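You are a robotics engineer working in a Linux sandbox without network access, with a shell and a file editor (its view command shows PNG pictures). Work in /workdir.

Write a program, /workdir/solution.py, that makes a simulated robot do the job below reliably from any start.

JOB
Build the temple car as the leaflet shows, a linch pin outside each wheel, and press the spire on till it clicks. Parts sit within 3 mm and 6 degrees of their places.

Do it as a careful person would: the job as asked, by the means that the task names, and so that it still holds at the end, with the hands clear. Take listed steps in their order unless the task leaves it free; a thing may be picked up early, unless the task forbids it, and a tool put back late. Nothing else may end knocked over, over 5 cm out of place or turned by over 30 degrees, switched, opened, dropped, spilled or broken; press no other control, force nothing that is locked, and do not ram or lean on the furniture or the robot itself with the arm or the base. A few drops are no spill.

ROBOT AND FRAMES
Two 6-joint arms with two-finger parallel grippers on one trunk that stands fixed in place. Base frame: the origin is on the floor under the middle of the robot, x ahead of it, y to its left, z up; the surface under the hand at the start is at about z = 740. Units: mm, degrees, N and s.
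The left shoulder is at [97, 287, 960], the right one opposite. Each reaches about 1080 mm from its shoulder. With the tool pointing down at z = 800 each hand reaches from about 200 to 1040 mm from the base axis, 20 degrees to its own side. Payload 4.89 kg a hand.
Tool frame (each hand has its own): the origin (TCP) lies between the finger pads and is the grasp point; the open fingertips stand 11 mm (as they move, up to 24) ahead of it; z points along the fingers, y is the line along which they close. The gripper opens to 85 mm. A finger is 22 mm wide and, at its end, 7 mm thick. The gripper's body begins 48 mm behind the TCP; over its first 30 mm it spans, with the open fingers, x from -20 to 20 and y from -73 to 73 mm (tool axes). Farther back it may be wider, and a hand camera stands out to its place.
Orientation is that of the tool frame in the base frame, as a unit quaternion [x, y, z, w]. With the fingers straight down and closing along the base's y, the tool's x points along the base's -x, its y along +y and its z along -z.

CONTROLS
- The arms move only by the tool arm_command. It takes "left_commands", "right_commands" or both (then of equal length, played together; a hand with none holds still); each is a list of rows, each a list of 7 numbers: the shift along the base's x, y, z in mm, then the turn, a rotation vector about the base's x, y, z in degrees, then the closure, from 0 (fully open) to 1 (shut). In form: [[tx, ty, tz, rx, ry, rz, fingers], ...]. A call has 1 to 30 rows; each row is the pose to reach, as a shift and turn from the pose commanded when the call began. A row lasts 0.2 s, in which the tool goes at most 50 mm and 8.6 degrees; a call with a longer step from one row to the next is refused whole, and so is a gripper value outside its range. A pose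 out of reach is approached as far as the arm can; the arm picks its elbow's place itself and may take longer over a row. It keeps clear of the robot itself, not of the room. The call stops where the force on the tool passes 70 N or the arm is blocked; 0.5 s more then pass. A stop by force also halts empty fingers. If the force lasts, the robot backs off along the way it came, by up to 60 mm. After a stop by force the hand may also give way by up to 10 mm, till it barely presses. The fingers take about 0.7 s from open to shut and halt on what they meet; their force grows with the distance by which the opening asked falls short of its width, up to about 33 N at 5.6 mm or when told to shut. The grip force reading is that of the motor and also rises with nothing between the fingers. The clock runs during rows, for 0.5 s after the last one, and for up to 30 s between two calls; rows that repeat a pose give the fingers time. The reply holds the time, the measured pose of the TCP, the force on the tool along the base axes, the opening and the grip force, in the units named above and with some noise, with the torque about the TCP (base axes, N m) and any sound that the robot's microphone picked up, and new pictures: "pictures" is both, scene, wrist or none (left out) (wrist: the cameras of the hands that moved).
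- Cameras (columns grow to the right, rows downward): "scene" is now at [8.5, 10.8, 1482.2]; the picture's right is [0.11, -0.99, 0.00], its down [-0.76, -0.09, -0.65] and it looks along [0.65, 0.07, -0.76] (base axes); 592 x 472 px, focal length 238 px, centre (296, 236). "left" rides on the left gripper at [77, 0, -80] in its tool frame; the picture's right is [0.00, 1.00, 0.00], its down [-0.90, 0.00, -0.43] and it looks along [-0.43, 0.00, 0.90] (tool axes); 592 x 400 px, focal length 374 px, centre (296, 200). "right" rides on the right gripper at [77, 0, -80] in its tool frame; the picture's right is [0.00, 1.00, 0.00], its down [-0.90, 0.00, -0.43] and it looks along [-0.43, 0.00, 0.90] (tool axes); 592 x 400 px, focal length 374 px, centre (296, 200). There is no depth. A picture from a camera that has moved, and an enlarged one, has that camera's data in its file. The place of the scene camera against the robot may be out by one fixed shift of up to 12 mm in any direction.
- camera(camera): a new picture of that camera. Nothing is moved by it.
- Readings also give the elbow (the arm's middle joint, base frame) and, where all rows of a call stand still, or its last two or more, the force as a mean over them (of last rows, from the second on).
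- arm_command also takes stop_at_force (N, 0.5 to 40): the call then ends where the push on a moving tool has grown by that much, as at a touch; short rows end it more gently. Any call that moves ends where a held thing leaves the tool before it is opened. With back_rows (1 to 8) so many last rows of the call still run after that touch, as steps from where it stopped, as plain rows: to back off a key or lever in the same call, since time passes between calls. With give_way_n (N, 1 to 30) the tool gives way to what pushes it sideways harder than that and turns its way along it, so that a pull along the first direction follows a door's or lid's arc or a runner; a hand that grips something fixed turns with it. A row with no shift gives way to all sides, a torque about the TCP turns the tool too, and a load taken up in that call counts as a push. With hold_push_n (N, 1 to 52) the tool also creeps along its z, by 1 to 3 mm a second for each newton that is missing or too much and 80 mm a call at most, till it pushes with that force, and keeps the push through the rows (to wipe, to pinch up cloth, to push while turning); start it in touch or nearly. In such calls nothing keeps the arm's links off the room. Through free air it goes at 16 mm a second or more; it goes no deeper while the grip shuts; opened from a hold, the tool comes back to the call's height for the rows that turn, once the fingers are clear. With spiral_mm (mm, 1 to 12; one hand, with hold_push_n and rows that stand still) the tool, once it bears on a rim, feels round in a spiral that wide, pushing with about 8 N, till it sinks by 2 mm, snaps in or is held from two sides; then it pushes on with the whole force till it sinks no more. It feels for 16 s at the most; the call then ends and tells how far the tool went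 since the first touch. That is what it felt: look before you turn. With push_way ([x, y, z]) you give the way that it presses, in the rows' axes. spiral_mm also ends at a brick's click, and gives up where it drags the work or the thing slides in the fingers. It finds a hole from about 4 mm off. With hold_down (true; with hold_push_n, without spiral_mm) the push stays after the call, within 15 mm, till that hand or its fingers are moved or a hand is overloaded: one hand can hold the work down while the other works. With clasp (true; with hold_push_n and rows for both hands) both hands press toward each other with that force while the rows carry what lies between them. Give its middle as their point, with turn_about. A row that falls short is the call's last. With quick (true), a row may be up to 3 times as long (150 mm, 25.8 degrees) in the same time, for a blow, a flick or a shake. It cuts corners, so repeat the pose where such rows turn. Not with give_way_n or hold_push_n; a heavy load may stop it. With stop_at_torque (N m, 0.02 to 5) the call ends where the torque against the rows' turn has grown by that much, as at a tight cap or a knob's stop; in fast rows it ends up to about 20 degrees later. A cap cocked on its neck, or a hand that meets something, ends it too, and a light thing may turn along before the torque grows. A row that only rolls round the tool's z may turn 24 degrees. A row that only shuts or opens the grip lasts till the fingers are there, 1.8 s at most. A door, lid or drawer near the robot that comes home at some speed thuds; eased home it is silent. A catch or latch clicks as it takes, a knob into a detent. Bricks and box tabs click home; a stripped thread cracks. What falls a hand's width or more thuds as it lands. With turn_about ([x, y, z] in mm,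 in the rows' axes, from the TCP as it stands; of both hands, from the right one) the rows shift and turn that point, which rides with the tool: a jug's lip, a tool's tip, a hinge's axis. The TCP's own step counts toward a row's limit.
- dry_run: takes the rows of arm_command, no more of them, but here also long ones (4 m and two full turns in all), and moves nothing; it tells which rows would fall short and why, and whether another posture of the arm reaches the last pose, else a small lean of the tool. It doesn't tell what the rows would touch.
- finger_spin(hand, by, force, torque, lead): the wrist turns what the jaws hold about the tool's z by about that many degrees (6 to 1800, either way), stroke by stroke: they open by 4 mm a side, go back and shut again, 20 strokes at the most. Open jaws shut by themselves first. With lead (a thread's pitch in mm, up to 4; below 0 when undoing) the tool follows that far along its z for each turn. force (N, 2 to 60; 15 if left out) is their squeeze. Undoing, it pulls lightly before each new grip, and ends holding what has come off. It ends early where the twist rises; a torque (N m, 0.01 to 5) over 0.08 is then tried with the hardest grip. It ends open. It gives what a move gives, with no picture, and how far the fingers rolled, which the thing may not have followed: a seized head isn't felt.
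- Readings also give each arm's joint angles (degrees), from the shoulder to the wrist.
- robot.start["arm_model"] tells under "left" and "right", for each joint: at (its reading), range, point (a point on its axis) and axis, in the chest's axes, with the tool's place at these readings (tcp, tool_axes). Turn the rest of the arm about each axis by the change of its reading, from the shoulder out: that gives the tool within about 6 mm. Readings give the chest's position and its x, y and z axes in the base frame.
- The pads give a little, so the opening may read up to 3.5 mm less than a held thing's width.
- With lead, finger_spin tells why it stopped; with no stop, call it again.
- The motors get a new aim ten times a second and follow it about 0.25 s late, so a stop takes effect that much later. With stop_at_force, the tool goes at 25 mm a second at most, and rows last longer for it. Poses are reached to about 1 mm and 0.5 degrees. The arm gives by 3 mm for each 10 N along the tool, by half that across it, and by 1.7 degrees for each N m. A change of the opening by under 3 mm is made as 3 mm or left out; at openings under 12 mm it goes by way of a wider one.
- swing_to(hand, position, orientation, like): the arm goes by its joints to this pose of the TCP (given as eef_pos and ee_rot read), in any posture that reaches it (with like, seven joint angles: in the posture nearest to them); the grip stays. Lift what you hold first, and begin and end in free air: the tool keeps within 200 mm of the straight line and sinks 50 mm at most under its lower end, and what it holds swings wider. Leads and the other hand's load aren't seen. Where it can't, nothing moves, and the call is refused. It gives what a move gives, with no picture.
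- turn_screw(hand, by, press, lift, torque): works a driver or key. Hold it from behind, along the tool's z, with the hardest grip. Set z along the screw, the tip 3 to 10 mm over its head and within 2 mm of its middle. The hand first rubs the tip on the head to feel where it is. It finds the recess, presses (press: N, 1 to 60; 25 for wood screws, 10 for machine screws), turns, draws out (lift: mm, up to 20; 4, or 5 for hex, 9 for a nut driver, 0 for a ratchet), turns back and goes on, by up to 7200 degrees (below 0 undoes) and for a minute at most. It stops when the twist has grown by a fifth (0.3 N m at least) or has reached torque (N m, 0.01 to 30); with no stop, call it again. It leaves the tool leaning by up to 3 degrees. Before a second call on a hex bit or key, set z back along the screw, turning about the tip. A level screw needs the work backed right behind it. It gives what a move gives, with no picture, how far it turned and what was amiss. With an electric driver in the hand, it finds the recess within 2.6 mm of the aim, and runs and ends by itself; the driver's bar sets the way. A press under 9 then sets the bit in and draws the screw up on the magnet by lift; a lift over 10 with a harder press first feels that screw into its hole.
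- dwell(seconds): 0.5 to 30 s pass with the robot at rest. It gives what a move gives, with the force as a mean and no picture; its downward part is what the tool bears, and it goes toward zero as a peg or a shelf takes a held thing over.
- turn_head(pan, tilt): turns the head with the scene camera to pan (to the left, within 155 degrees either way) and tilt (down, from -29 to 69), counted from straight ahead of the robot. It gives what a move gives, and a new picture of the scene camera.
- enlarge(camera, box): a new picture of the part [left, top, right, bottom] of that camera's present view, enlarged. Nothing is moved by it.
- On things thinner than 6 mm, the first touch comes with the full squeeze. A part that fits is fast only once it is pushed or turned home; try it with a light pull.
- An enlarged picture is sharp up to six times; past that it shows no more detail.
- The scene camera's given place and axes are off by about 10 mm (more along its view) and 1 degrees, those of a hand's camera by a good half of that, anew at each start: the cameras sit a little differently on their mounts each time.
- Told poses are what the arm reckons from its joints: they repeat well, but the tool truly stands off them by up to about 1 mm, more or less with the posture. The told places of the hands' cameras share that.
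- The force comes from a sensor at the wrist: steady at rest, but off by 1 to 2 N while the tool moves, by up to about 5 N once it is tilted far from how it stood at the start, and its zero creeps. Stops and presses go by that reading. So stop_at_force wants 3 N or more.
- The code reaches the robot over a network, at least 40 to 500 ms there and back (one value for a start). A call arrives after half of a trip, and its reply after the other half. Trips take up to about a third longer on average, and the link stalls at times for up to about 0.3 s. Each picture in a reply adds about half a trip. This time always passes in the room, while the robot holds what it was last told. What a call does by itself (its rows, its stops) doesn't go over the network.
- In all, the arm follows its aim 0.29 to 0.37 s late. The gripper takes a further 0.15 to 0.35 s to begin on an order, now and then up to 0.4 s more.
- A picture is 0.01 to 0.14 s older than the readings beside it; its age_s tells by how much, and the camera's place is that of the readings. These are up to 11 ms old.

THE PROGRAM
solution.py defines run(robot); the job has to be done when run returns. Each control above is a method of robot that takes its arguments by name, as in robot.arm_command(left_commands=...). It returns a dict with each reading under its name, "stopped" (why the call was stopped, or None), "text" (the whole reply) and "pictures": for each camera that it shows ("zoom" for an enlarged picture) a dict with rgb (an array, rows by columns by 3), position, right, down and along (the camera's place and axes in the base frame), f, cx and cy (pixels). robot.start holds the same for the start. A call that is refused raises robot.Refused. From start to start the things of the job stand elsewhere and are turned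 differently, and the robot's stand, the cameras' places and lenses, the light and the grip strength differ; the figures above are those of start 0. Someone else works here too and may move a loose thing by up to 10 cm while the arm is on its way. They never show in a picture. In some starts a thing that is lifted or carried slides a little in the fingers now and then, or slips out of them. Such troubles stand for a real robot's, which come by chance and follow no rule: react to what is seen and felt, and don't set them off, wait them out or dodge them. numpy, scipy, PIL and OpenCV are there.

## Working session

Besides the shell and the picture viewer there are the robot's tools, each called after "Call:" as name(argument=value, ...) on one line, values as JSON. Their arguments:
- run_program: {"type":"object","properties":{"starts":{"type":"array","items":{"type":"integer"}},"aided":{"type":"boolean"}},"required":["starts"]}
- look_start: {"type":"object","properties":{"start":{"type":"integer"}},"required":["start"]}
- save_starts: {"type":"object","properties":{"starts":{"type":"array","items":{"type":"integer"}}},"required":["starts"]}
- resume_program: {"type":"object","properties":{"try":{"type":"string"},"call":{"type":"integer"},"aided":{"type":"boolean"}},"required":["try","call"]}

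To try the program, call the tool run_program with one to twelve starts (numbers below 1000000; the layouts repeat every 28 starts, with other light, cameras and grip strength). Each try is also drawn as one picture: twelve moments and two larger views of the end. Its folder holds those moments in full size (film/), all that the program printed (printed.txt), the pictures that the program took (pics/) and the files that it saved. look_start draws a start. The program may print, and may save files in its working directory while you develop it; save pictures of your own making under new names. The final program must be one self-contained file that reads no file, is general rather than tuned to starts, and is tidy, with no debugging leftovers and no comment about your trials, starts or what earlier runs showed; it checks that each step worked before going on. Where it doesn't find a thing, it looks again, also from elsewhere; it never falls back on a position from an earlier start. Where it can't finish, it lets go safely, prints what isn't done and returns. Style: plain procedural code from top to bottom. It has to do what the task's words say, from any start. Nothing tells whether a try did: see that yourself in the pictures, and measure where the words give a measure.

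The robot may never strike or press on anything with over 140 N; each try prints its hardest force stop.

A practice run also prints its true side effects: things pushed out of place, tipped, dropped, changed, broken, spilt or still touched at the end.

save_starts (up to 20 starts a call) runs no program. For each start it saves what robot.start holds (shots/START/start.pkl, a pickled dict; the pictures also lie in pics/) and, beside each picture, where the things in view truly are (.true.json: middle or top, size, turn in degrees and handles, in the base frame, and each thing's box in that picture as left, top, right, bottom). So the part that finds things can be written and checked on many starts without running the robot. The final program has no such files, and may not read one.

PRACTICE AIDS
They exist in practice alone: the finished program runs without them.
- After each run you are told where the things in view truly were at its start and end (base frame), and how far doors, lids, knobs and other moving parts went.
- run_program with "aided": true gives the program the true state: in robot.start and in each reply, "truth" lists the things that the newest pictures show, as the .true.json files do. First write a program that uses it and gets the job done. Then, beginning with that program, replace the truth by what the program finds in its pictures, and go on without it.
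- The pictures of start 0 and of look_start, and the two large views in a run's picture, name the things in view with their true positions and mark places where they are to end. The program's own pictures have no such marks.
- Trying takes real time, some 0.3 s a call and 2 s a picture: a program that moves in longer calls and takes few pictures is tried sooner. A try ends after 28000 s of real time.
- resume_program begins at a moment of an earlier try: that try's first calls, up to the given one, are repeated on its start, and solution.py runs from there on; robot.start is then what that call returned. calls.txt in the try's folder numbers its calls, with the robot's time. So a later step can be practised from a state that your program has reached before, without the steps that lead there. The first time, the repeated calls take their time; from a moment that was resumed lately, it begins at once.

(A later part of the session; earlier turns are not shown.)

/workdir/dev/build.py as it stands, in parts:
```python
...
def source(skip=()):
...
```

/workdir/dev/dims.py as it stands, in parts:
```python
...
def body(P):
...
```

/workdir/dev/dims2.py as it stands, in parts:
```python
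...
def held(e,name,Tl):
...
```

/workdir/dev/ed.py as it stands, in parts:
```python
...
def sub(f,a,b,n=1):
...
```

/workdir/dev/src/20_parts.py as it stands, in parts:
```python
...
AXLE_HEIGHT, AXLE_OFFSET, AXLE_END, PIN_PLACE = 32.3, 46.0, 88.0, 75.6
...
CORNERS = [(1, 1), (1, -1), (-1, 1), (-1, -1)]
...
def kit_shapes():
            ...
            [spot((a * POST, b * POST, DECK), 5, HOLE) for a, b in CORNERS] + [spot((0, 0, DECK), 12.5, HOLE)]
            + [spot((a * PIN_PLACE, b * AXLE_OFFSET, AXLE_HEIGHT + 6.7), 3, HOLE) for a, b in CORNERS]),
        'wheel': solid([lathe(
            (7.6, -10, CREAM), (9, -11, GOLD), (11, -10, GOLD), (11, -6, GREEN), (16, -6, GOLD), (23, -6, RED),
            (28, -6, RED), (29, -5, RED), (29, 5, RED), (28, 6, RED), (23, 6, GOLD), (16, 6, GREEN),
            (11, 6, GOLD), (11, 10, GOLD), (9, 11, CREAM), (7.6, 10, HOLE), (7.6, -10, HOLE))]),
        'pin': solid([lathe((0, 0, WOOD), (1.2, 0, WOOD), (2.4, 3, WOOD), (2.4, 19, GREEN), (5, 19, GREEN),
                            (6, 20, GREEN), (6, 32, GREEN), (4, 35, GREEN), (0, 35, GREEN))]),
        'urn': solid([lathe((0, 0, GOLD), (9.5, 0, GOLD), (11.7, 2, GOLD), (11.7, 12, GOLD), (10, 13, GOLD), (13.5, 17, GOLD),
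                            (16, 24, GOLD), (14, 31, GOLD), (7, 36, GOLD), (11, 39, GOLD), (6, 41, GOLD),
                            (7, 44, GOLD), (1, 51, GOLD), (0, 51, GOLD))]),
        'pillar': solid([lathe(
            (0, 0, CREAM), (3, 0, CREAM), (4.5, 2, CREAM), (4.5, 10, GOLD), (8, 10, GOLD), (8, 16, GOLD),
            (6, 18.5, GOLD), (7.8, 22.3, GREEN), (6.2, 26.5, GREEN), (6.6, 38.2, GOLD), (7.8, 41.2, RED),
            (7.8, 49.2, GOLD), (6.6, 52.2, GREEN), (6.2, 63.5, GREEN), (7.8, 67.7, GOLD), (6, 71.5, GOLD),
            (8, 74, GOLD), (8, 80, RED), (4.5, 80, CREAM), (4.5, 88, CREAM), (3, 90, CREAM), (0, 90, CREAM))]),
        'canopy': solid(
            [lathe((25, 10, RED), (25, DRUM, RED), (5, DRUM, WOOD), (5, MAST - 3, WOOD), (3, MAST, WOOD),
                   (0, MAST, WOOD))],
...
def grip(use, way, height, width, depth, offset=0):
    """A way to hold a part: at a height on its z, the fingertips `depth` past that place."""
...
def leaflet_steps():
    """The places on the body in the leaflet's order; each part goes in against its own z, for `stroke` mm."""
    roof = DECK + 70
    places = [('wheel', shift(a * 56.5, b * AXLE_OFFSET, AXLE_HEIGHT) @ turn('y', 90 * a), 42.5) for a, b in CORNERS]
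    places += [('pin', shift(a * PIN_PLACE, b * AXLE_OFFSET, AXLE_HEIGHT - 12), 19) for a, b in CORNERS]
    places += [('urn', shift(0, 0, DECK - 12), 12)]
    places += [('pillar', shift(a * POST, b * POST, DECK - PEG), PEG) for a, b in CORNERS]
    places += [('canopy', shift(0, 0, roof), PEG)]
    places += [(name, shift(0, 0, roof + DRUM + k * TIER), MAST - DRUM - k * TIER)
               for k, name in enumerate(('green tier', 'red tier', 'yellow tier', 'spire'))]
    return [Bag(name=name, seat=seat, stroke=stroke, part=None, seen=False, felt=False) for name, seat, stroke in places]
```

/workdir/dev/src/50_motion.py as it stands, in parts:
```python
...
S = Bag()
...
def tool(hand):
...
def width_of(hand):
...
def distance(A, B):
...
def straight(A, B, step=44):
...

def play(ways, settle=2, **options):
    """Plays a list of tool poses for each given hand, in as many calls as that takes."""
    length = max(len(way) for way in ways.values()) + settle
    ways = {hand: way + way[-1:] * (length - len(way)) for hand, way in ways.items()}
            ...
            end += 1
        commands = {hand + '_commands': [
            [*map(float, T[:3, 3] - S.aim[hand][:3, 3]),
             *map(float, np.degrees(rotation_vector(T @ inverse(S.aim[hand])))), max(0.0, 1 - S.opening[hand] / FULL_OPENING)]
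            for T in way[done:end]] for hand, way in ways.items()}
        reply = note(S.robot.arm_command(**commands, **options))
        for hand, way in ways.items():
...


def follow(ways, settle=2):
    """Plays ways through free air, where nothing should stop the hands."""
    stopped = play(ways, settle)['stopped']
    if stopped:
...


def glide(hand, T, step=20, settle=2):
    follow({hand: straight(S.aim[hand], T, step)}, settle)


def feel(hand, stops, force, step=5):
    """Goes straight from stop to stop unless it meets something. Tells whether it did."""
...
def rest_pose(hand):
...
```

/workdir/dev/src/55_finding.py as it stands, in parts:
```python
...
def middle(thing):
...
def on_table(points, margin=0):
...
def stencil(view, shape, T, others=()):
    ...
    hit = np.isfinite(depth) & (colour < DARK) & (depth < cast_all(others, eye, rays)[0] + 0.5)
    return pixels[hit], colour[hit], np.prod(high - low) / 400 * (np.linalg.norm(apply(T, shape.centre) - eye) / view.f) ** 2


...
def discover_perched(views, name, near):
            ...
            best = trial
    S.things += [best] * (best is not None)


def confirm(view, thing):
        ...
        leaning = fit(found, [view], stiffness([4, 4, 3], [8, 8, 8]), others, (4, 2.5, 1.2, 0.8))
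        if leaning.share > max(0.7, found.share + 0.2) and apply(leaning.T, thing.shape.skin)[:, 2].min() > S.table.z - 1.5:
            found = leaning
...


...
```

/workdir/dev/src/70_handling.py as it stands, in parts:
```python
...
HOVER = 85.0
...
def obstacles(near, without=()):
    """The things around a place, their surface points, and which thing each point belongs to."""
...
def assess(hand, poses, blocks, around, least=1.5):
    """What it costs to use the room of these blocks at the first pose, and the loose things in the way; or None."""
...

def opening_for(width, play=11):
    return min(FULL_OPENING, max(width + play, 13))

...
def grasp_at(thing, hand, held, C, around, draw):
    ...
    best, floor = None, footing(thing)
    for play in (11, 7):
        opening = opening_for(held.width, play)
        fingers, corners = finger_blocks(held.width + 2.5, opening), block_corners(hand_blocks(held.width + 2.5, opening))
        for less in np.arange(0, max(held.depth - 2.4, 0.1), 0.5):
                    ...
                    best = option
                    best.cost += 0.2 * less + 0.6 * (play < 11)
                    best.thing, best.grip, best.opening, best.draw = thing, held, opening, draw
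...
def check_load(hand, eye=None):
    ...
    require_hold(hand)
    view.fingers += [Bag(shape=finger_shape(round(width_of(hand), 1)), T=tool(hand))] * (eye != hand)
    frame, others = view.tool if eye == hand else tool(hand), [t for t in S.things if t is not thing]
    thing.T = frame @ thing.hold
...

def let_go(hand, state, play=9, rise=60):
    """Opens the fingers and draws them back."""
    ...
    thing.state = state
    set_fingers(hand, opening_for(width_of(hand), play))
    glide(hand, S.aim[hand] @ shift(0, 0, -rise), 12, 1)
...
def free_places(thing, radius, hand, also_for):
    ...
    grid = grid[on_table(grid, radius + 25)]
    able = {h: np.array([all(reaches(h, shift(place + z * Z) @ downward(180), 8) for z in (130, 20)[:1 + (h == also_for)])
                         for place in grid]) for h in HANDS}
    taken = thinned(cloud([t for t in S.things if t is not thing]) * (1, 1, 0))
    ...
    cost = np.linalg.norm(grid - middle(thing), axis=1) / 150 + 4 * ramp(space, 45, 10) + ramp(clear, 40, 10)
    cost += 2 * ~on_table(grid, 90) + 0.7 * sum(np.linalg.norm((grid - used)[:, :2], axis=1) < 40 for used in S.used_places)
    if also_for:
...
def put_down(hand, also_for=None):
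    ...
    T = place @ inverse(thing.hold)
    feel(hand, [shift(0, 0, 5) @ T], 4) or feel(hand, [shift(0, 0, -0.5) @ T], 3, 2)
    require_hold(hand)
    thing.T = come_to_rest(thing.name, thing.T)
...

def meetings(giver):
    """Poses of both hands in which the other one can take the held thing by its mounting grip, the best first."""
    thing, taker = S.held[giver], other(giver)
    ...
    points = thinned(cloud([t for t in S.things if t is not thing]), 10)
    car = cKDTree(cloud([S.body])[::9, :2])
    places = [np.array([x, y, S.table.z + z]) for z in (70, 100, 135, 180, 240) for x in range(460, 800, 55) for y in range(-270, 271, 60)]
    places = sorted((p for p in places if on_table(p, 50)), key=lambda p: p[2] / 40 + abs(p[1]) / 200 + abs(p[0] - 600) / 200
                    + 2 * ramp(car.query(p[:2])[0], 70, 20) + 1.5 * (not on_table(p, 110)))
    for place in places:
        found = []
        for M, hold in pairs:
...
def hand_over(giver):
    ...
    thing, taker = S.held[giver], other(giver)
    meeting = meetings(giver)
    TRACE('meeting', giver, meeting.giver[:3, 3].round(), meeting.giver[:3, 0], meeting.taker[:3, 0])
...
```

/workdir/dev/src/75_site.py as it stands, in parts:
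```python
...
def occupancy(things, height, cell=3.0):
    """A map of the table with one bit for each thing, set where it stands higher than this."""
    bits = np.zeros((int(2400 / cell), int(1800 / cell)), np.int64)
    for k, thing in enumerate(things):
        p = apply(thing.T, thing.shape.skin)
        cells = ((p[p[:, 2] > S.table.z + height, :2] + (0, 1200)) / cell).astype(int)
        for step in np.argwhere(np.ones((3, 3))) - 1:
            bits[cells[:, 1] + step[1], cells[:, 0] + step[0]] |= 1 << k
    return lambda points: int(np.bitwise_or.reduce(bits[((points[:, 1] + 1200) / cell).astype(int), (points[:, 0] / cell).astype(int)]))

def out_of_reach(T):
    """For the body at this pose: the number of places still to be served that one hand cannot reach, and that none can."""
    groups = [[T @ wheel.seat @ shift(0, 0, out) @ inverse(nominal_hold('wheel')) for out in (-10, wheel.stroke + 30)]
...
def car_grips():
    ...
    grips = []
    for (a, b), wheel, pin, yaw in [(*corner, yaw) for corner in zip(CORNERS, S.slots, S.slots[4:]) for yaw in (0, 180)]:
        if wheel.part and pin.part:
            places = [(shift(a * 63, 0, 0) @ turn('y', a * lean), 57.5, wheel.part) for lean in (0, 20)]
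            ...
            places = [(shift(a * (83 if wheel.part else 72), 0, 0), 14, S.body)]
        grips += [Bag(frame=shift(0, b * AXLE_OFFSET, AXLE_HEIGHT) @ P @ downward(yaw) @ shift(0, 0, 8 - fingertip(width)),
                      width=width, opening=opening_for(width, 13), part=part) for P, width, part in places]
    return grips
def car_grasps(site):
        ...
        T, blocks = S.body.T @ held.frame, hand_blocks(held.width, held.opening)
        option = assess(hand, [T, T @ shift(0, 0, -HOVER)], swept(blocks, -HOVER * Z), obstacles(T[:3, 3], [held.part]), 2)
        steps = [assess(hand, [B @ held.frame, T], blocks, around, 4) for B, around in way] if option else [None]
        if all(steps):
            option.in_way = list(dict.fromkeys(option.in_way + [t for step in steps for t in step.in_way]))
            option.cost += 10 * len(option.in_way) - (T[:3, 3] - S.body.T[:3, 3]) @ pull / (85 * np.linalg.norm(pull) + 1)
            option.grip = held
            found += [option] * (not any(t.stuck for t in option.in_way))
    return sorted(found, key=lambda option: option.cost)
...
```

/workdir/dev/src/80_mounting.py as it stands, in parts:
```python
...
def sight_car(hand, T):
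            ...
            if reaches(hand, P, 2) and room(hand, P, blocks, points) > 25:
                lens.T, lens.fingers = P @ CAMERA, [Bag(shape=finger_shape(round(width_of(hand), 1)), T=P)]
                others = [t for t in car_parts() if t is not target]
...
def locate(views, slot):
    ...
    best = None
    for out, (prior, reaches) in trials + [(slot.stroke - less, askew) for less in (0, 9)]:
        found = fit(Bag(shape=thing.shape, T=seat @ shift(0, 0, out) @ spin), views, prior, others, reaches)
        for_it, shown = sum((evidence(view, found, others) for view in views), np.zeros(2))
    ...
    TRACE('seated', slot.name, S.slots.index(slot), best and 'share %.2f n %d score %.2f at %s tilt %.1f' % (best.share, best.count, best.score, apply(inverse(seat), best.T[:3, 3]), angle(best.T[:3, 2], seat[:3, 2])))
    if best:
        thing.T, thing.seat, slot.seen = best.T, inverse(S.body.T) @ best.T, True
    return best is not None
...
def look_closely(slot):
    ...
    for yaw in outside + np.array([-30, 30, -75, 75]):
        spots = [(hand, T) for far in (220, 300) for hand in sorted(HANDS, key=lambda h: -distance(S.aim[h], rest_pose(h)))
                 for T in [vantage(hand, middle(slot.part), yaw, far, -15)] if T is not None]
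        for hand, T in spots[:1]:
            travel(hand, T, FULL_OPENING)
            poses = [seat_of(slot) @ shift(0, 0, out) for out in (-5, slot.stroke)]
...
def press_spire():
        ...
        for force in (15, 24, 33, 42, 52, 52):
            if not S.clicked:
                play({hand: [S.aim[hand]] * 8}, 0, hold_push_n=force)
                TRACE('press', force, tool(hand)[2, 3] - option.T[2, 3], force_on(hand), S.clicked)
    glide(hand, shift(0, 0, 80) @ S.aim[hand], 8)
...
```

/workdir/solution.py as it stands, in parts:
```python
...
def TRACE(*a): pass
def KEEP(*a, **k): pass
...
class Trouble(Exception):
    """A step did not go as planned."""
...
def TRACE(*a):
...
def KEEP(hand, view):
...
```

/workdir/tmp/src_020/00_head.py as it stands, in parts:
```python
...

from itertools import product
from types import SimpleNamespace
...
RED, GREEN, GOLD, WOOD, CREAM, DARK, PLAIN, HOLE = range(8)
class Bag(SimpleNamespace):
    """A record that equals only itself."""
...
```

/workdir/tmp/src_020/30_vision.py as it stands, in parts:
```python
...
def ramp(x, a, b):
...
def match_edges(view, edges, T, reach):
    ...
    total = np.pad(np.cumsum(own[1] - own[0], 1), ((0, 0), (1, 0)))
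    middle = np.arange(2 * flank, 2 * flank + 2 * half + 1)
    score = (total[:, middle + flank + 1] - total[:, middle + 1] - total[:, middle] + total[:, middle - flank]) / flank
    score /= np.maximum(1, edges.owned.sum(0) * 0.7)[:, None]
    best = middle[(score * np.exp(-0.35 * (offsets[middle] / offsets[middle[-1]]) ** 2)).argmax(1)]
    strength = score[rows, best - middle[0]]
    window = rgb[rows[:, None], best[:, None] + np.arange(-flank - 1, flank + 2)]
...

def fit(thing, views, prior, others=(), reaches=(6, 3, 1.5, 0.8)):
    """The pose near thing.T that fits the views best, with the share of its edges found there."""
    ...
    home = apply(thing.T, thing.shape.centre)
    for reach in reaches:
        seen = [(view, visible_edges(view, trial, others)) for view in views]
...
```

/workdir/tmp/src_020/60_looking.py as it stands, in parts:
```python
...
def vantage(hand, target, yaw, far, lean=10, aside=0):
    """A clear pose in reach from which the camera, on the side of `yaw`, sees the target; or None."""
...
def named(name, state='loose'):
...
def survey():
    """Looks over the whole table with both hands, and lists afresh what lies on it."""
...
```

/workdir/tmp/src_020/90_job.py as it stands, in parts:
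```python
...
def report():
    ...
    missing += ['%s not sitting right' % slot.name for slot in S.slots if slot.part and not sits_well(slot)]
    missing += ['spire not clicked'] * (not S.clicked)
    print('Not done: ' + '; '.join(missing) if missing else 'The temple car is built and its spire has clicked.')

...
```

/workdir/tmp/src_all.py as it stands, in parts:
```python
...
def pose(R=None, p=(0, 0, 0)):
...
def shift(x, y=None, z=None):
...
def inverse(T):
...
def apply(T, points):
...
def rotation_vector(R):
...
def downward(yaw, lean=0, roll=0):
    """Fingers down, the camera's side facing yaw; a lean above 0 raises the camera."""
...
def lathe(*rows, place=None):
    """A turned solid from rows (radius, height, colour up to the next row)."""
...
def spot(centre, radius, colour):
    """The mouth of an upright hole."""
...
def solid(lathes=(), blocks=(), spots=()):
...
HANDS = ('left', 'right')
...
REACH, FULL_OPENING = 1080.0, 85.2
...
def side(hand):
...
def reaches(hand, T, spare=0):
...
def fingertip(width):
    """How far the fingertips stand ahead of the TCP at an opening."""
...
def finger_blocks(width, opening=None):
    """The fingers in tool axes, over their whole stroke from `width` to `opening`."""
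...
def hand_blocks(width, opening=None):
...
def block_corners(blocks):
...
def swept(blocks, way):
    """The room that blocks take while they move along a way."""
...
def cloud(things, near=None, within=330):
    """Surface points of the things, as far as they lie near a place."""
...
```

```bash
cd /workdir/dev; cat src/60_looking.py; cat x_trace.py x_run.py
```

```text
# ---------------------------------------------------------------- looking with the hands' cameras

def hand_view(hand, picture):
    """A hand camera's picture, placed where the arm's readings put the camera."""
    view = make_view(picture, np.eye(4), S.balance[hand])
    view.tool = pose(view.told[:3, :3] @ CAMERA[:3, :3].T, tool(hand)[:3, 3])
    view.told = view.tool @ CAMERA
    view.T = view.told @ S.fix[hand]
    view.fingers = [Bag(shape=finger_shape(round(width_of(hand), 1)), T=view.tool)]
    KEEP(hand, view)
    return view


def finger_shape(width, made={}):
    if width not in made:
        made[width] = solid([], finger_blocks(width))
    return made[width]


def look(hand, points=None):
    """A new picture; with points, an enlarged one of the part that holds them."""
    if points is None:
        return hand_view(hand, note(S.robot.camera(camera=hand))['pictures'][hand])
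    lens = S.lens[hand]
    lens.T = tool(hand) @ CAMERA @ S.fix[hand]
    pixels, size = project(lens, points), np.array(lens.rgb.shape[1::-1])
    half = size * np.clip(((np.ptp(pixels, axis=0) + 24) / size).max(), 1 / 5.8, 1) / 2
    centre = np.clip((pixels.min(0) + pixels.max(0)) / 2, half, size - half)
    box = [int(round(x)) for x in (*(centre - half), *(centre + half))]
    return hand_view(hand, note(S.robot.enlarge(camera=hand, box=box))['pictures']['zoom'])


def outward(hand, place, degrees):
    """The turn that makes downward fingers point away from the shoulder, for more reach."""
    return turn(np.cross(place - shoulder(hand), Z), degrees)


def vantage(hand, target, yaw, far, lean=10, aside=0):
    """A clear pose in reach from which the camera, on the side of `yaw`, sees the target; or None."""
    blocks, points = blocks_of(hand), thinned(cloud([t for t in S.things if t is not S.held[hand]], target, 600))
    for slant in (0, 15, 30):
        R = outward(hand, target, slant) @ downward(yaw, lean)
        T = shift(target - apply(R @ CAMERA, (aside, -0.06 * far - abs(aside) / 3, far))) @ R
        if reaches(hand, T, 3) and room(hand, T, blocks, points) > 30:
            return T
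    return None


def view_of(hand, target, far=260):
    """Takes the camera to where it sees a place, by the shortest turn of the wrist."""
    now = heading(S.aim[hand][:3, 0])
    for extra in (0, 80, 160):
        for yaw in now + np.array([0, 45, -45, 90, -90, 135, -135, 180]):
            T = vantage(hand, target, yaw, far + extra)
            if T is not None:
                travel(hand, T, None if S.held[hand] else FULL_OPENING)
                return look(hand)
    raise Trouble('the %s hand cannot get a view' % hand)


def go_around(target, far):
    """Takes a camera to three sides of a place that are far apart, and yields the hand at each."""
    used = []
    for _ in range(3):
        spots = [(min([abs(wrap(yaw - u)) for u in used] + [150]) - abs(lean + 15) + 10 * (yaw % 90 > 0)
                  - 40 * (distance(S.aim[hand], rest_pose(hand)) < 10), yaw, hand, lean)
                 for yaw in range(0, 360, 45) for hand in HANDS for lean in (-15, 0)]
        for _, yaw, hand, lean in sorted(spots, reverse=True):
            T = vantage(hand, target, heading(S.body.T[:3, 0]) + yaw, far, lean)
            if T is not None:
                used.append(yaw)
                travel(hand, T, FULL_OPENING)
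                yield hand
                break


def nearer_hand(place):
    return 'left' if place[1] > 0 else 'right'


def named(name, state='loose'):
    return [t for t in S.things if t.name == name and t.state == state]


def rest_both():
    for hand in sorted(HANDS, key=lambda h: -S.aim[h][2, 3]):
        if distance(S.aim[hand], rest_pose(hand)) > 10:
            travel(hand, rest_pose(hand), alone=False)


def find_body():
    """Finds table, leaflet and car body in the scene camera's picture, turning the head if need be."""
    for head in (None, (0, 48), (15, 42), (-15, 42)):
        reply = S.robot.camera(camera='scene') if head is None else S.robot.turn_head(pan=head[0], tilt=head[1])
        picture = note(reply)['pictures']['scene']
        view = make_view(picture, np.eye(4), grey_balance(np.asarray(picture['rgb'])))
        KEEP('scene', view)
        try:
            outline_table(view)
        except Trouble:
            continue
        S.things = [find_leaflet([view], S.table.T[:3, 3], 300)]
        discover([view], ['body'])
        del S.things[2:]
        if named('body'):
            return
    survey()
    S.surveys = 0
    if not named('body'):
        raise Trouble('the car body is not found')


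def car_parts():
    return [t for t in S.things if t.state in ('base', 'mounted')]


def seek_car(view, span=150):
    """The pose near the recorded one at which the car's colours from above agree best with a view, and how well."""
    ticks = np.arange(-87.5, 88, 7)
    eye = middle(S.body) + 1e4 * Z
    rays = apply(S.body.T, [(x, y, DECK) for x in ticks for y in ticks]) - eye
    rays /= np.linalg.norm(rays, axis=1, keepdims=True)
    depth, colour = cast_all(car_parts(), eye, rays)
    points, colour = eye + depth[colour < DARK, None] * rays[colour < DARK], colour[colour < DARK]
    table = np.pad(gains(view), ((0, 0), (1, 1), (1, 1)))
    move, yaws = np.eye(4), np.arange(-180, 180, 9)
    for step in (10, 2.5):
        ticks = np.arange(-span, span + 1, step)
        shifts = np.stack(np.meshgrid(ticks, ticks, [0]), -1).reshape(-1, 3) + move[:3, 3]
        scores = np.zeros((len(yaws), len(shifts)))
        for score, yaw in zip(scores, yaws):
            moved = apply(about(middle(S.body), turn('z', yaw)), points) + shifts[:, None]
            q = (project(view, moved) + 1).astype(int).clip(0, np.array(table.shape[:0:-1]) - 1)
            score += table[colour, q[..., 1], q[..., 0]].mean(1) - abs(yaw) / 4000
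        i, k = np.unravel_index(scores.argmax(), scores.shape)
        move, yaw, yaws, span = shift(shifts[k]), yaws[i], yaws[i] + np.arange(-8, 9, 2), 12.5
    return move @ about(middle(S.body), turn('z', yaw)) @ S.body.T, scores.max()


def refit_car(view, least=0.55):
    """Takes the poses of body and canopy from a view. Tells whether either was found in it."""
    slack = 8
    for thing in [S.body] + named('canopy', 'mounted'):
        prior = stiffness([slack, slack, 0.15], [0.03, 0.03, 0.5 + slack / 2])
        found = fit(thing, [view], prior, [t for t in S.things if t is not thing], (6, 3, 1.5, 0.8)[slack < 8:])
        TRACE('car', thing.name, found.share, found.count, 'moved', found.T[:3, 3] - thing.T[:3, 3], turned(found.T, thing.T))
        if found.share > least and found.count > 50:
            if slack == 8:
                place_body(levelled(found.T @ inverse(thing.T) @ S.body.T))
            if thing is not S.body:
                thing.T = found.T
            slack = 1
    return slack == 1


def sight_body(hand):
    """Looks at the car from above, wherever it now stands nearby, and takes its pose from that picture."""
    before = S.body.T
    for far in (260, 380, 480):
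        view = view_of(hand, middle(S.body), far + max(middle(t)[2] for t in car_parts()) - S.table.z)
        if not S.calibrated[hand]:
            view.balance = S.balance[hand] = grey_balance(view.rgb)
        T, agreement = seek_car(view)
        TRACE('seek', T[:3, 3] - before[:3, 3], turned(T, before), agreement)
        place_body(T)
        if agreement > 0.35 and refit_car(view, 0.25):
            S.ready = S.ready and distance(S.body.T, before) < 15 and turned(S.body.T, before) < 8
            return
        place_body(before)
    raise Trouble('the car body is not where it was seen')


def keep_track(hand, view):
    """Refits the car to a view, or else finds it anew. Tells whether it was in the view as expected."""
    if refit_car(view):
        return True
    sight_body(other(hand) if S.held[hand] else hand)
    return False


def car_is_off(view):
    """Whether a view shows that the car is not where it is recorded."""
    others = [t for t in S.things if t is not S.body]
    found = fit(S.body, [view], stiffness([1, 1, 0.15], [0.03, 0.03, 1]), others, (3, 1.5, 0.8))
    if found.count > 40:
        return found.share < 0.18
    view.seeds = unexplained(view) & (colours_of(view)[RED] > 0.5)
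    return bool(patches_in([view], middle(S.body), 250, 2500))


def look_below(hand, place, within=110):
    """Brings the records up to date, the car's too, around a place under the hand."""
    view, here, opening = look(hand), S.aim[hand], S.opening[hand]
    if car_is_off(view):
        TRACE('car is off')
        sight_body(hand)
        travel(hand, here, opening)
    review(view, place, within)


def levelled(T):
    return shift(*T[:2, 3], S.table.z) @ turn('z', heading(T[:3, 0]))


def place_body(T):
    """Records the body's pose, and with it that of every part on it."""
    S.body.T = T
    for thing in S.things:
        if thing.state == 'mounted':
            thing.T = T @ thing.seat


def touch_deck(hand):
    """The body's pose with the height at which the shut fingers feel its deck; None if they cannot."""
    for y, yaw in [(y, heading(S.aim[hand][:3, 0]) + a) for a in (0, 90, -90, 180) for y in (58, -58)]:
        T = shift(apply(S.body.T, (0, y, DECK + fingertip(0)))) @ downward(yaw)
        if reaches(hand, shift(0, 0, 45) @ T) and room(hand, T, hand_blocks(0), surroundings(hand, [S.body])) > 15:
            travel(hand, shift(0, 0, 45) @ T, 0)
            touched = feel(hand, [shift(0, 0, 6) @ T], 4) or feel(hand, [shift(0, 0, -8) @ T], 3, 1.5)
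            rise = tool(hand)[2, 3] - T[2, 3]
            TRACE('deck', hand, touched, rise, force_on(hand))
            glide(hand, shift(0, 0, 45) @ T, 30, 0)
            return shift(0, 0, rise) @ S.body.T if touched and abs(rise) < 8 else None
    return None


def calibrate(hand):
    """Works out how the camera sits on the hand, from views all round the body and a touch on its deck."""
    for _ in range(3):
        sight_body(hand)
        first = heading(S.aim[hand][:3, 0])
        poses = [vantage(hand, middle(S.body), first + 60 * k, 270, (15, 0, 10)[k % 3], (80, -80)[k % 2])
                 for k in range(6)]
        poses = sorted((T for T in poses if T is not None), key=lambda T: solve_arm(hand, T).joints[5])
        views, fits = [], []
        for T in poses[::1 if solve_arm(hand, S.aim[hand]).joints[5] < 0 else -1]:
            travel(hand, T)
            view = look(hand)
            found = fit(S.body, [view], level_prior(S.body, 20), reaches=(14, 7))
            found = fit(found, [view], stiffness([10, 10, 10], [2, 2, 5]), reaches=(5, 2.5, 1.2, 0.8))
            TRACE('cal', hand, (found.T[:3, 3] - S.body.T[:3, 3]).round(1), round(found.share, 2))
            if found.share > 0.5:
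                views.append(view)
                fits.append(found)
        if len(views) < 3:
            continue
        S.fix[hand], T = solve_mount(views, fits, S.body.T, 3)
        place_body(T)
        touched = touch_deck(hand)
        if touched is not None:
            S.fix[hand], T = solve_mount(views, fits, touched, 0.1)
            place_body(T)
            S.heights.append(T[2, 3])
            S.table.z = float(np.mean(S.heights))
        misses = [np.linalg.norm(apply(v.told @ S.fix[hand] @ inverse(v.T) @ f.T, f.shape.centre) - middle(S.body))
                  for v, f in zip(views, fits)]
        TRACE('fix', hand, S.fix[hand][:3, 3].round(2), np.degrees(rotation_vector(S.fix[hand])).round(2), T[:3, 3].round(2), np.round(misses, 2))
        if max(misses) < 2.5:
            S.calibrated[hand] = True
            return
    raise Trouble('the %s camera could not be calibrated' % hand)


def survey():
    """Looks over the whole table with both hands, and lists afresh what lies on it."""
    rest_both()
    near = apply(S.table.T, (-S.table.half[0], 0, 0))
    yaw, lean, ahead, aside = ((180, 12, 40, 0), (180, -5, -60, 70), (150, 20, 130, -70))[S.surveys % 3]
    height = max(390, max(apply(t.T, t.shape.skin)[:, 2].max() for t in S.things) - S.table.z + 140)
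    views = []
    for row, column in ((0, 1), (0, -1), (1, -1), (1, 1)):
        goals = {}
        for hand in HANDS:
            eye = np.array([near[0] + ahead + 190 * row, near[1] + aside + side(hand) * 310 + column * 155, S.table.z + height])
            for back in range(0, 400, 20):
                R = downward(180 + side(hand) * (180 - yaw), lean - 6 * row - back / 8)
                goals[hand] = shift(eye - (back, 0, 0) - apply(R, CAMERA[:3, 3])) @ R
                if reaches(hand, goals[hand], 3):
                    break
            S.opening[hand] = S.opening[hand] if S.held[hand] else FULL_OPENING
        reply = play({hand: by_joints(hand, S.aim[hand], goals[hand]) for hand in HANDS}, pictures='wrist')
        if reply['stopped']:
            raise Trouble(reply['stopped'])
        views += [hand_view(hand, reply['pictures'][hand]) for hand in HANDS]
    leaflet = find_leaflet(views, named('leaflet', 'fixed')[0].T[:3, 3] * (1, 1, 0) + S.table.z * Z, 40)
    old = [t for t in S.things if t.state in ('loose', 'fixed') and t.name != 'leaflet']
    S.things = [leaflet] + [t for t in S.things if t.state not in ('loose', 'fixed')]
    discover(views, [name for name in RESTS if name != 'body' or not S.body])
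    for thing in old:
        apart = all(np.linalg.norm(middle(t) - middle(thing)) > 15 for t in S.things)
        if apart and thing.state == 'loose' and short_of(thing.name) and any(confirm(view, thing) for view in views):
            S.things.append(thing)
    S.surveys += 1
    TRACE('survey', *['\n  %s %s tilt %.0f %.2f' % (t.name, middle(t).round(), angle(t.T[:3, 2], Z), t.share) for t in S.things])
    return views


def begin(robot):
    S.robot, S.readings = robot, dict(robot.start)
    S.table, S.things, S.body, S.heights, S.site = Bag(z=740.0), [], None, [], None
    S.slots, S.inspected, S.ready, S.clicked = leaflet_steps(), set(), False, False
    S.lost, S.used_places, S.surveys = [], [], 0
    S.aim = {hand: tool(hand) for hand in HANDS}
    S.opening = {hand: width_of(hand) for hand in HANDS}
    S.held = {hand: None for hand in HANDS}
    S.fix = {hand: np.eye(4) for hand in HANDS}
    S.calibrated = {hand: False for hand in HANDS}
    S.balance = {hand: np.ones(3, np.float32) for hand in HANDS}
    S.lens = {hand: make_view(robot.start['pictures'][hand], np.eye(4), None) for hand in HANDS}
import pickle, time, traceback, sys
np.set_printoptions(precision=2, suppress=True, linewidth=200)
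_LOG = open('log.txt', 'w'); _VIEWS = open('views.pkl', 'wb'); _N = [0, 0]; _T0 = time.time()
def TRACE(*a):
    print('%6.1f c%d v%d' % (S.readings.get('clock', 0), _N[1], _N[0] - 1), *[round(x, 2) if isinstance(x, float) else x for x in a], file=_LOG, flush=True)
def KEEP(hand, view):
    d = {k: v for k, v in vars(view).items() if k in ('told', 'T', 'f', 'c', 'balance', 'tool')}
    d.update(hand=hand, png=cv2.imencode('.webp', np.ascontiguousarray(view.rgb), [cv2.IMWRITE_WEBP_QUALITY, 101])[1], truth=S.readings.get('truth'), clock=S.readings['clock'], width=width_of(hand) if hand in HANDS else None,
             table=vars(S.table).copy(), caller=[f.name for f in traceback.extract_stack()[-6:-1]],
             things=[{k: v for k, v in vars(t).items() if k in ('name', 'T', 'state', 'hold', 'seat')} for t in S.things])
    pickle.dump(d, _VIEWS); _VIEWS.flush(); _N[0] += 1
class _Counted:
    def __init__(self, robot): self.robot = robot; self.start = robot.start; self.Refused = robot.Refused
    def __getattr__(self, name):
        def call(**k):
            _N[1] += 1
            r = getattr(self.robot, name)(**k)
            if r.get('stopped'): TRACE('   stop:', r['stopped'][:100], {h: r[h + '_ft_force'] for h in HANDS if h + '_commands' in k})
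            if r.get('heard'): TRACE('   heard:', r['heard'])
            return r
        return call
_run = run
def run(robot):
    try:
        _run(_Counted(robot))
    except Exception:
        TRACE(traceback.format_exc()); print('EXC')
    TRACE('end', time.time() - _T0)
```

```bash
cd /workdir/dev; cat > final.py <<'E'
"""builds the tidy solution.py (no TRACE/KEEP) and lints it"""
import ast,re,sys,build
src=build.source(skip=('05',))
lines=[l for l in src.splitlines() if not re.match(r'\s*(TRACE|KEEP)\(',l)]
s='\n'.join(lines)+'\n'
assert 'TRACE' not in s and 'KEEP' not in s and 'traceback' not in s
tree=ast.parse(s)
for k,l in enumerate(lines):
    if len(l)>120: print('long',k+1,len(l),l.strip()[:70])
loads={}
for n in ast.walk(tree):
    if isinstance(n,ast.Name) and isinstance(n.ctx,ast.Load): loads[n.id]=loads.get(n.id,0)+1
for n in tree.body:
    names=[n.name] if isinstance(n,(ast.FunctionDef,ast.ClassDef)) else [x.id for x in ast.walk(n) if isinstance(x,ast.Name) and isinstance(x.ctx,ast.Store)] if isinstance(n,ast.Assign) else [a.asname or a.name for a in n.names] if isinstance(n,(ast.Import,ast.ImportFrom)) else []
    for x in names:
        if x not in loads and x!='run': print('unused global',x)
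    if isinstance(n,ast.FunctionDef):
        st={x.id for x in ast.walk(n) if isinstance(x,ast.Name) and isinstance(x.ctx,ast.Store)}|{a.arg for x in ast.walk(n) if isinstance(x,ast.arguments) for a in x.args}
        ld={x.id for x in ast.walk(n) if isinstance(x,ast.Name) and isinstance(x.ctx,ast.Load)}
        for x in st-ld-{'_'}: print('unused local',n.name,x)
import builtins
top={x.name for x in tree.body if isinstance(x,(ast.FunctionDef,ast.ClassDef))}|{y.id for x in tree.body if isinstance(x,ast.Assign) for y in ast.walk(x) if isinstance(y,ast.Name) and isinstance(y.ctx,ast.Store)}|{a.asname or a.name for x in tree.body if isinstance(x,(ast.Import,ast.ImportFrom)) for a in x.names}
for n in tree.body:
    if isinstance(n,ast.FunctionDef):
        st={x.id for x in ast.walk(n) if isinstance(x,ast.Name) and isinstance(x.ctx,ast.Store)}|{a.arg for x in ast.walk(n) if isinstance(x,ast.arguments) for a in x.args+[x.vararg,x.kwarg] if a}|{x.name for x in ast.walk(n) if isinstance(x,(ast.FunctionDef,ast.ExceptHandler))}
        for x in {x.id for x in ast.walk(n) if isinstance(x,ast.Name) and isinstance(x.ctx,ast.Load)}-st-top-set(dir(builtins)): print('UNDEFINED',n.name,x)
        for x in (st-{n.name})&top: print('shadows',n.name,x)
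al={x.attr for x in ast.walk(tree) if isinstance(x,ast.Attribute) and isinstance(x.ctx,ast.Load)}
ast_={x.attr for x in ast.walk(tree) if isinstance(x,ast.Attribute) and isinstance(x.ctx,ast.Store)}|{k.arg for x in ast.walk(tree) if isinstance(x,ast.Call) and getattr(x.func,'id','')=='Bag' for k in x.keywords}
print('attributes never read',ast_-al-{None})
open(sys.argv[1] if len(sys.argv)>1 else '/workdir/solution.py','w').write(s); print(len(lines),'lines')
E
python3 final.py /workdir/tmp/final_try.py; grep -h " deck " ../runs/018_*/log.txt | awk '{print $7}' | tr '\n' ' '
```

```text
long 292 126 'urn': solid([lathe((0, 0, GOLD), (9.5, 0, GOLD), (11.7, 2, GOLD), (11
long 391 121 return [Bag(name=name, seat=seat, stroke=stroke, part=None, seen=False
long 825 126 *map(float, np.degrees(rotation_vector(T @ inverse(S.aim[hand])))), ma
long 1112 125 return pixels[hit], colour[hit], np.prod(high - low) / 400 * (np.linal
long 1284 124 if leaning.share > max(0.7, found.share + 0.2) and apply(leaning.T, th
long 1583 128 eye = np.array([near[0] + ahead + 190 * row, near[1] + aside + side(ha
long 1725 122 fingers, corners = finger_blocks(held.width + 2.5, opening), block_cor
long 1836 122 able = {h: np.array([all(reaches(h, shift(place + z * Z) @ downward(18
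long 1842 124 cost += 2 * ~on_table(grid, 90) + 0.7 * sum(np.linalg.norm((grid - use
long 2012 139 places = [np.array([x, y, S.table.z + z]) for z in (70, 100, 135, 180,
long 2013 125 places = sorted((p for p in places if on_table(p, 50)), key=lambda p: 
long 2077 136 return lambda points: int(np.bitwise_or.reduce(bits[((points[:, 1] + 1
long 2081 123 """For the body at this pose: the number of places still to be served 
long 2093 121 for (a, b), wheel, pin, yaw in [(*corner, yaw) for corner in zip(CORNE
long 2098 123 grips += [Bag(frame=shift(0, b * AXLE_OFFSET, AXLE_HEIGHT) @ P @ downw
long 2109 123 option = assess(hand, [T, T @ shift(0, 0, -HOVER)], swept(blocks, -HOV
long 2113 122 option.cost += 10 * len(option.in_way) - (T[:3, 3] - S.body.T[:3, 3]) 
long 2489 123 spots = [(hand, T) for far in (220, 300) for hand in sorted(HANDS, key
unused local find_leaflet score
unused local seek_car score
UNDEFINED lathe place
shadows match_edges aside
shadows match_edges middle
shadows fit reaches
shadows play settle
shadows follow settle
shadows glide settle
shadows vantage aside
shadows survey aside
shadows opening_for play
shadows grasp_at play
shadows let_go play
shadows shove_from aside
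shadows sight_car aside
shadows insert aside
shadows locate aside
shadows locate reaches
shadows mount aside
attributes never read set()
2689 lines
-0.99 -0.78 -0.09 -0.51 -0.16 -0.03 -0.1 0.13 0.01 -0.36 0.39 0.46 0.77 1.08 0.49 -0.18 -0.51 1.01 -0.64 0.39 -1.12 0.11 -0.54 -0.34 
```

```bash
cd /workdir/dev; export OMP_NUM_THREADS=1; rm -rf ../tmp/src_ctx7a; cp -r src ../tmp/src_ctx7a; cp ../tmp/fake_018_start34_1.log ../tmp/ref34.log; cp ../tmp/fake_018_start35_1.log ../tmp/ref35.log; cat ed.py; cat > /tmp/a.py <<'E'
from ed import *
sub('00_head.py','from itertools import product','from functools import lru_cache\nfrom itertools import product')
sub('20_parts.py','''        'urn': solid([lathe((0, 0, GOLD), (9.5, 0, GOLD), (11.7, 2, GOLD), (11.7, 12, GOLD), (10, 13, GOLD), (13.5, 17, GOLD),
                            (16, 24, GOLD), (14, 31, GOLD), (7, 36, GOLD), (11, 39, GOLD), (6, 41, GOLD),
                            (7, 44, GOLD), (1, 51, GOLD), (0, 51, GOLD))]),''','''        'urn': solid([lathe((0, 0, GOLD), (9.5, 0, GOLD), (11.7, 2, GOLD), (11.7, 12, GOLD), (10, 13, GOLD),
                            (13.5, 17, GOLD), (16, 24, GOLD), (14, 31, GOLD), (7, 36, GOLD), (11, 39, GOLD),
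                            (6, 41, GOLD), (7, 44, GOLD), (1, 51, GOLD), (0, 51, GOLD))]),''')
sub('20_parts.py','''    return [Bag(name=name, seat=seat, stroke=stroke, part=None, seen=False, felt=False) for name, seat, stroke in places]''','''    return [Bag(name=name, seat=seat, stroke=stroke, part=None, seen=False, felt=False)
            for name, seat, stroke in places]''')
sub('30_vision.py','''    middle = np.arange(2 * flank, 2 * flank + 2 * half + 1)
    score = (total[:, middle + flank + 1] - total[:, middle + 1] - total[:, middle] + total[:, middle - flank]) / flank
    score /= np.maximum(1, edges.owned.sum(0) * 0.7)[:, None]
    best = middle[(score * np.exp(-0.35 * (offsets[middle] / offsets[middle[-1]]) ** 2)).argmax(1)]
    strength = score[rows, best - middle[0]]''','''    span = np.arange(2 * flank, 2 * flank + 2 * half + 1)
    score = (total[:, span + flank + 1] - total[:, span + 1] - total[:, span] + total[:, span - flank]) / flank
    score /= np.maximum(1, edges.owned.sum(0) * 0.7)[:, None]
    best = span[(score * np.exp(-0.35 * (offsets[span] / offsets[span[-1]]) ** 2)).argmax(1)]
    strength = score[rows, best - span[0]]''')
sub('30_vision.py','others=(), reaches=(6, 3, 1.5, 0.8)):','others=(), stages=(6, 3, 1.5, 0.8)):')
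sub('30_vision.py','for reach in reaches:','for reach in stages:')
sub('60_looking.py','reaches=(14, 7)','stages=(14, 7)')
sub('60_looking.py','reaches=(5, 2.5, 1.2, 0.8)','stages=(5, 2.5, 1.2, 0.8)')
sub('80_mounting.py','for out, (prior, reaches) in','for out, (prior, stages) in')
sub('80_mounting.py','views, prior, others, reaches)','views, prior, others, stages)')
sub('50_motion.py','''def play(ways, settle=2, **options):
    """Plays a list of tool poses for each given hand, in as many calls as that takes."""
    length = max(len(way) for way in ways.values()) + settle''','''def command_row(hand, T):
    """The row of arm_command that takes a hand from its present aim to a pose."""
    move, twist = T[:3, 3] - S.aim[hand][:3, 3], np.degrees(rotation_vector(T @ inverse(S.aim[hand])))
    return [*map(float, move), *map(float, twist), max(0.0, 1 - S.opening[hand] / FULL_OPENING)]


def play(ways, pause=2, **options):
    """Plays a list of tool poses for each given hand, in as many calls as that takes."""
    length = max(len(way) for way in ways.values()) + pause''')
sub('50_motion.py','''        commands = {hand + '_commands': [
            [*map(float, T[:3, 3] - S.aim[hand][:3, 3]),
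             *map(float, np.degrees(rotation_vector(T @ inverse(S.aim[hand])))), max(0.0, 1 - S.opening[hand] / FULL_OPENING)]
            for T in way[done:end]] for hand, way in ways.items()}
''','''        commands = {hand + '_commands': [command_row(hand, T) for T in way[done:end]] for hand, way in ways.items()}
''')
sub('50_motion.py','def follow(ways, settle=2):','def follow(ways, pause=2):')
sub('50_motion.py',"play(ways, settle)['stopped']","play(ways, pause)['stopped']")
sub('50_motion.py','''step=20, settle=2):
    follow({hand: straight(S.aim[hand], T, step)}, settle)''','''step=20, pause=2):
    follow({hand: straight(S.aim[hand], T, step)}, pause)''')
sub('55_finding.py','''    return pixels[hit], colour[hit], np.prod(high - low) / 400 * (np.linalg.norm(apply(T, shape.centre) - eye) / view.f) ** 2''','''    area = np.prod(high - low) / 400 * (np.linalg.norm(apply(T, shape.centre) - eye) / view.f) ** 2
    return pixels[hit], colour[hit], area''')
sub('55_finding.py','''        if leaning.share > max(0.7, found.share + 0.2) and apply(leaning.T, thing.shape.skin)[:, 2].min() > S.table.z - 1.5:''','''        if leaning.share > max(0.7, found.share + 0.2) and cloud([leaning])[:, 2].min() > S.table.z - 1.5:''')
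sub('55_finding.py','''    S.things += [best] * (best is not None)''','''    if best:
        S.things.append(best)''')
sub('60_looking.py','''def finger_shape(width, made={}):
    if width not in made:
        made[width] = solid([], finger_blocks(width))
    return made[width]''','''@lru_cache(maxsize=None)
def finger_shape(width):
    return solid([], finger_blocks(width))''')
sub('60_looking.py','''            eye = np.array([near[0] + ahead + 190 * row, near[1] + aside + side(hand) * 310 + column * 155, S.table.z + height])''','''            eye = near + (ahead + 190 * row, aside + side(hand) * 310 + column * 155, 0)
            eye[2] = S.table.z + height''')
sub('70_handling.py','''def opening_for(width, play=11):
    return min(FULL_OPENING, max(width + play, 13))''','''def opening_for(width, slack=11):
    return min(FULL_OPENING, max(width + slack, 13))''')
sub('70_handling.py','''    for play in (11, 7):
        opening = opening_for(held.width, play)
        fingers, corners = finger_blocks(held.width + 2.5, opening), block_corners(hand_blocks(held.width + 2.5, opening))''','''    for slack in (11, 7):
        opening = opening_for(held.width, slack)
        fingers = finger_blocks(held.width + 2.5, opening)
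        corners = block_corners(hand_blocks(held.width + 2.5, opening))''')
sub('70_handling.py','0.6 * (play < 11)','0.6 * (slack < 11)')
sub('70_handling.py','def let_go(hand, state, play=9, rise=60):','def let_go(hand, state, slack=9, rise=60):')
sub('70_handling.py','opening_for(width_of(hand), play))','opening_for(width_of(hand), slack))')
sub('70_handling.py','''    able = {h: np.array([all(reaches(h, shift(place + z * Z) @ downward(180), 8) for z in (130, 20)[:1 + (h == also_for)])
                         for place in grid]) for h in HANDS}''','''    heights = {h: (130, 20) if h == also_for else (130,) for h in HANDS}
    able = {h: np.array([all(reaches(h, shift(place + z * Z) @ downward(180), 8) for z in heights[h])
                         for place in grid]) for h in HANDS}''')
sub('70_handling.py','''    cost += 2 * ~on_table(grid, 90) + 0.7 * sum(np.linalg.norm((grid - used)[:, :2], axis=1) < 40 for used in S.used_places)''','''    cost += 2 * ~on_table(grid, 90)
    cost += 0.7 * sum(np.linalg.norm((grid - used)[:, :2], axis=1) < 40 for used in S.used_places)''')
sub('70_handling.py','''    places = [np.array([x, y, S.table.z + z]) for z in (70, 100, 135, 180, 240) for x in range(460, 800, 55) for y in range(-270, 271, 60)]
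    places = sorted((p for p in places if on_table(p, 50)), key=lambda p: p[2] / 40 + abs(p[1]) / 200 + abs(p[0] - 600) / 200
                    + 2 * ramp(car.query(p[:2])[0], 70, 20) + 1.5 * (not on_table(p, 110)))
    for place in places:
''','''    for place in meeting_places():
''')
sub('70_handling.py','''    car = cKDTree(cloud([S.body])[::9, :2])
''','')
sub('70_handling.py','''def meetings(giver):
    """Poses of both hands in which the other one can take the held thing by its mounting grip, the best first."""''','''def meeting_places():
    """Places between the hands for passing a thing on; first the low ones, well off the car and the table's edge."""
    car = cKDTree(cloud([S.body])[::9, :2])

    def cost(p):
        return (p[2] / 40 + abs(p[1]) / 200 + abs(p[0] - 600) / 200
                + 2 * ramp(car.query(p[:2])[0], 70, 20) + 1.5 * (not on_table(p, 110)))

    places = [np.array([x, y, S.table.z + z])
              for z in (70, 100, 135, 180, 240) for x in range(460, 800, 55) for y in range(-270, 271, 60)]
    return sorted((p for p in places if on_table(p, 50)), key=cost)


def plan_meeting(giver):
    """The poses of both hands in which the other one can take the held thing by its mounting grip."""''')
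sub('70_handling.py','meeting = meetings(giver)','meeting = plan_meeting(giver)')
sub('70_handling.py','''    feel(hand, [shift(0, 0, 5) @ T], 4) or feel(hand, [shift(0, 0, -0.5) @ T], 3, 2)
''','''    if not feel(hand, [shift(0, 0, 5) @ T], 4):
        feel(hand, [shift(0, 0, -0.5) @ T], 3, 2)
''')
sub('70_handling.py','''    view.fingers += [Bag(shape=finger_shape(round(width_of(hand), 1)), T=tool(hand))] * (eye != hand)
''','''    if eye != hand:
        view.fingers.append(fingers_at(hand, tool(hand)))
''')
sub('60_looking.py','''    view.fingers = [Bag(shape=finger_shape(round(width_of(hand), 1)), T=view.tool)]''','''    view.fingers = [fingers_at(hand, view.tool)]''')
sub('60_looking.py','''def look(hand, points=None):''','''def fingers_at(hand, T):
    """A hand's fingers, as far open as they are now, as a thing at the pose T."""
    return Bag(shape=finger_shape(round(width_of(hand), 1)), T=T)


def look(hand, points=None):''')
sub('80_mounting.py','''[Bag(shape=finger_shape(round(width_of(hand), 1)), T=P)]''','''[fingers_at(hand, P)]''')
sub('75_site.py','''    bits = np.zeros((int(2400 / cell), int(1800 / cell)), np.int64)
    for k, thing in enumerate(things):
        p = apply(thing.T, thing.shape.skin)
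        cells = ((p[p[:, 2] > S.table.z + height, :2] + (0, 1200)) / cell).astype(int)
        for step in np.argwhere(np.ones((3, 3))) - 1:
            bits[cells[:, 1] + step[1], cells[:, 0] + step[0]] |= 1 << k
    return lambda points: int(np.bitwise_or.reduce(bits[((points[:, 1] + 1200) / cell).astype(int), (points[:, 0] / cell).astype(int)]))''','''    bits = np.zeros((int(1800 / cell), int(2400 / cell)), np.int64)

    def cells(points):
        return ((points[:, :2] + (0, 1200)) / cell).astype(int)

    for k, thing in enumerate(things):
        points = cloud([thing])
        taken = cells(points[points[:, 2] > S.table.z + height])
        for step in np.argwhere(np.ones((3, 3))) - 1:
            bits[tuple((taken + step).T)] |= 1 << k
    return lambda points: int(np.bitwise_or.reduce(bits[tuple(cells(points).T)]))''')
sub('75_site.py','''"""For the body at this pose: the number of places still to be served that one hand cannot reach, and that none can."""''','''"""For the body at this pose: how many places still to be served one hand cannot reach, and how many none can."""''')
sub('75_site.py','''    for (a, b), wheel, pin, yaw in [(*corner, yaw) for corner in zip(CORNERS, S.slots, S.slots[4:]) for yaw in (0, 180)]:
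''','''    for ((a, b), wheel, pin), yaw in product(zip(CORNERS, S.slots, S.slots[4:]), (0, 180)):
''')
sub('75_site.py','''        grips += [Bag(frame=shift(0, b * AXLE_OFFSET, AXLE_HEIGHT) @ P @ downward(yaw) @ shift(0, 0, 8 - fingertip(width)),
                      width=width, opening=opening_for(width, 13), part=part) for P, width, part in places]''','''        for P, width, part in places:
            frame = shift(0, b * AXLE_OFFSET, AXLE_HEIGHT) @ P @ downward(yaw) @ shift(0, 0, 8 - fingertip(width))
            grips.append(Bag(frame=frame, width=width, opening=opening_for(width, 13), part=part))''')
sub('75_site.py','''        option = assess(hand, [T, T @ shift(0, 0, -HOVER)], swept(blocks, -HOVER * Z), obstacles(T[:3, 3], [held.part]), 2)
''','''        nearby = obstacles(T[:3, 3], [held.part])
        option = assess(hand, [T, T @ shift(0, 0, -HOVER)], swept(blocks, -HOVER * Z), nearby, 2)
''')
sub('75_site.py','''            option.cost += 10 * len(option.in_way) - (T[:3, 3] - S.body.T[:3, 3]) @ pull / (85 * np.linalg.norm(pull) + 1)
            option.grip = held
            found += [option] * (not any(t.stuck for t in option.in_way))''','''            leading = (T[:3, 3] - S.body.T[:3, 3]) @ pull / (85 * np.linalg.norm(pull) + 1)
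            option.cost += 10 * len(option.in_way) - leading
            option.grip = held
            if not any(t.stuck for t in option.in_way):
                found.append(option)''')
sub('80_mounting.py','''        spots = [(hand, T) for far in (220, 300) for hand in sorted(HANDS, key=lambda h: -distance(S.aim[h], rest_pose(h)))
                 for T in [vantage(hand, middle(slot.part), yaw, far, -15)] if T is not None]
        for hand, T in spots[:1]:
''','''        hands = sorted(HANDS, key=lambda h: -distance(S.aim[h], rest_pose(h)))
        spots = [(hand, vantage(hand, middle(slot.part), yaw, far, -15)) for far in (220, 300) for hand in hands]
        hand, T = next((spot for spot in spots if spot[1] is not None), spots[0])
        if T is not None:
''')
sub('90_job.py','''    missing += ['spire not clicked'] * (not S.clicked)
''','''    if not S.clicked:
        missing.append('spire not clicked')
''')
E
python3 - < /tmp/a.py; python3 final.py /workdir/tmp/final_try.py | grep -v aside; timeout 400 python3 fake.py 018_start34,018_start35 0.0 1 | tail -8; diff ../tmp/fake_018_start34_1.log ../tmp/ref34.log | head; diff ../tmp/fake_018_start35_1.log ../tmp/ref35.log | head
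```

```text
import re,sys
def sub(f,a,b,n=1):
    p='/workdir/dev/src/'+f; s=open(p).read()
    assert s.count(a)>=1,(f,a)
    assert n==0 or s.count(a)==n,(f,a,s.count(a))
    open(p,'w').write(s.replace(a,b))
def fn(f,name,new):
    """replace top-level def `name` by text (may hold several defs; '' deletes)"""
    p='/workdir/dev/src/'+f; s=open(p).read()
    m=re.search(r'^def %s\(.*?(?=^\S|\Z)'%name,s,re.S|re.M); 
    m=re.search(r'^def %s\([^\n]*\n(?:(?:[ \t]+[^\n]*)?\n?)*'%name,s,re.M); assert m,name
    s=s[:m.start()]+(new.strip('\n')+'\n\n\n' if new else '')+s[m.end():]
    open(p,'w').write(s.rstrip('\n')+'\n')
unused local find_leaflet score
unused local seek_car score
UNDEFINED lathe place
shadows look_closely spot
attributes never read set()
2725 lines
018_start34 1  813s robot 296 calls 74s cpu | move aside:wheel; slid:True; move aside:wheel; move aside:pin*2; shove:pin; move aside:pin; move aside:spire; The temple car is built and its spire has clicked.
018_start35 1  713s robot 263 calls 72s cpu | move aside:wheel; slid:True; move aside:pin*2; The temple car is built and its spire has clicked.
```

```bash
cd /workdir/dev; cat > /tmp/a.py <<'E'
from ed import *
sub('80_mounting.py',"hand, T = next((spot for spot in spots if spot[1] is not None), spots[0])","hand, T = next((pair for pair in spots if pair[1] is not None), spots[0])")
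sub('60_looking.py','''        if named('body'):
            return
    survey()
''','''        if named('body'):
            return
    if not S.things:
        raise Trouble('the table is not found')
    survey()
''')
E
python3 - < /tmp/a.py; python3 build.py x_trace.py x_run.py
```

```text
2795 lines
```

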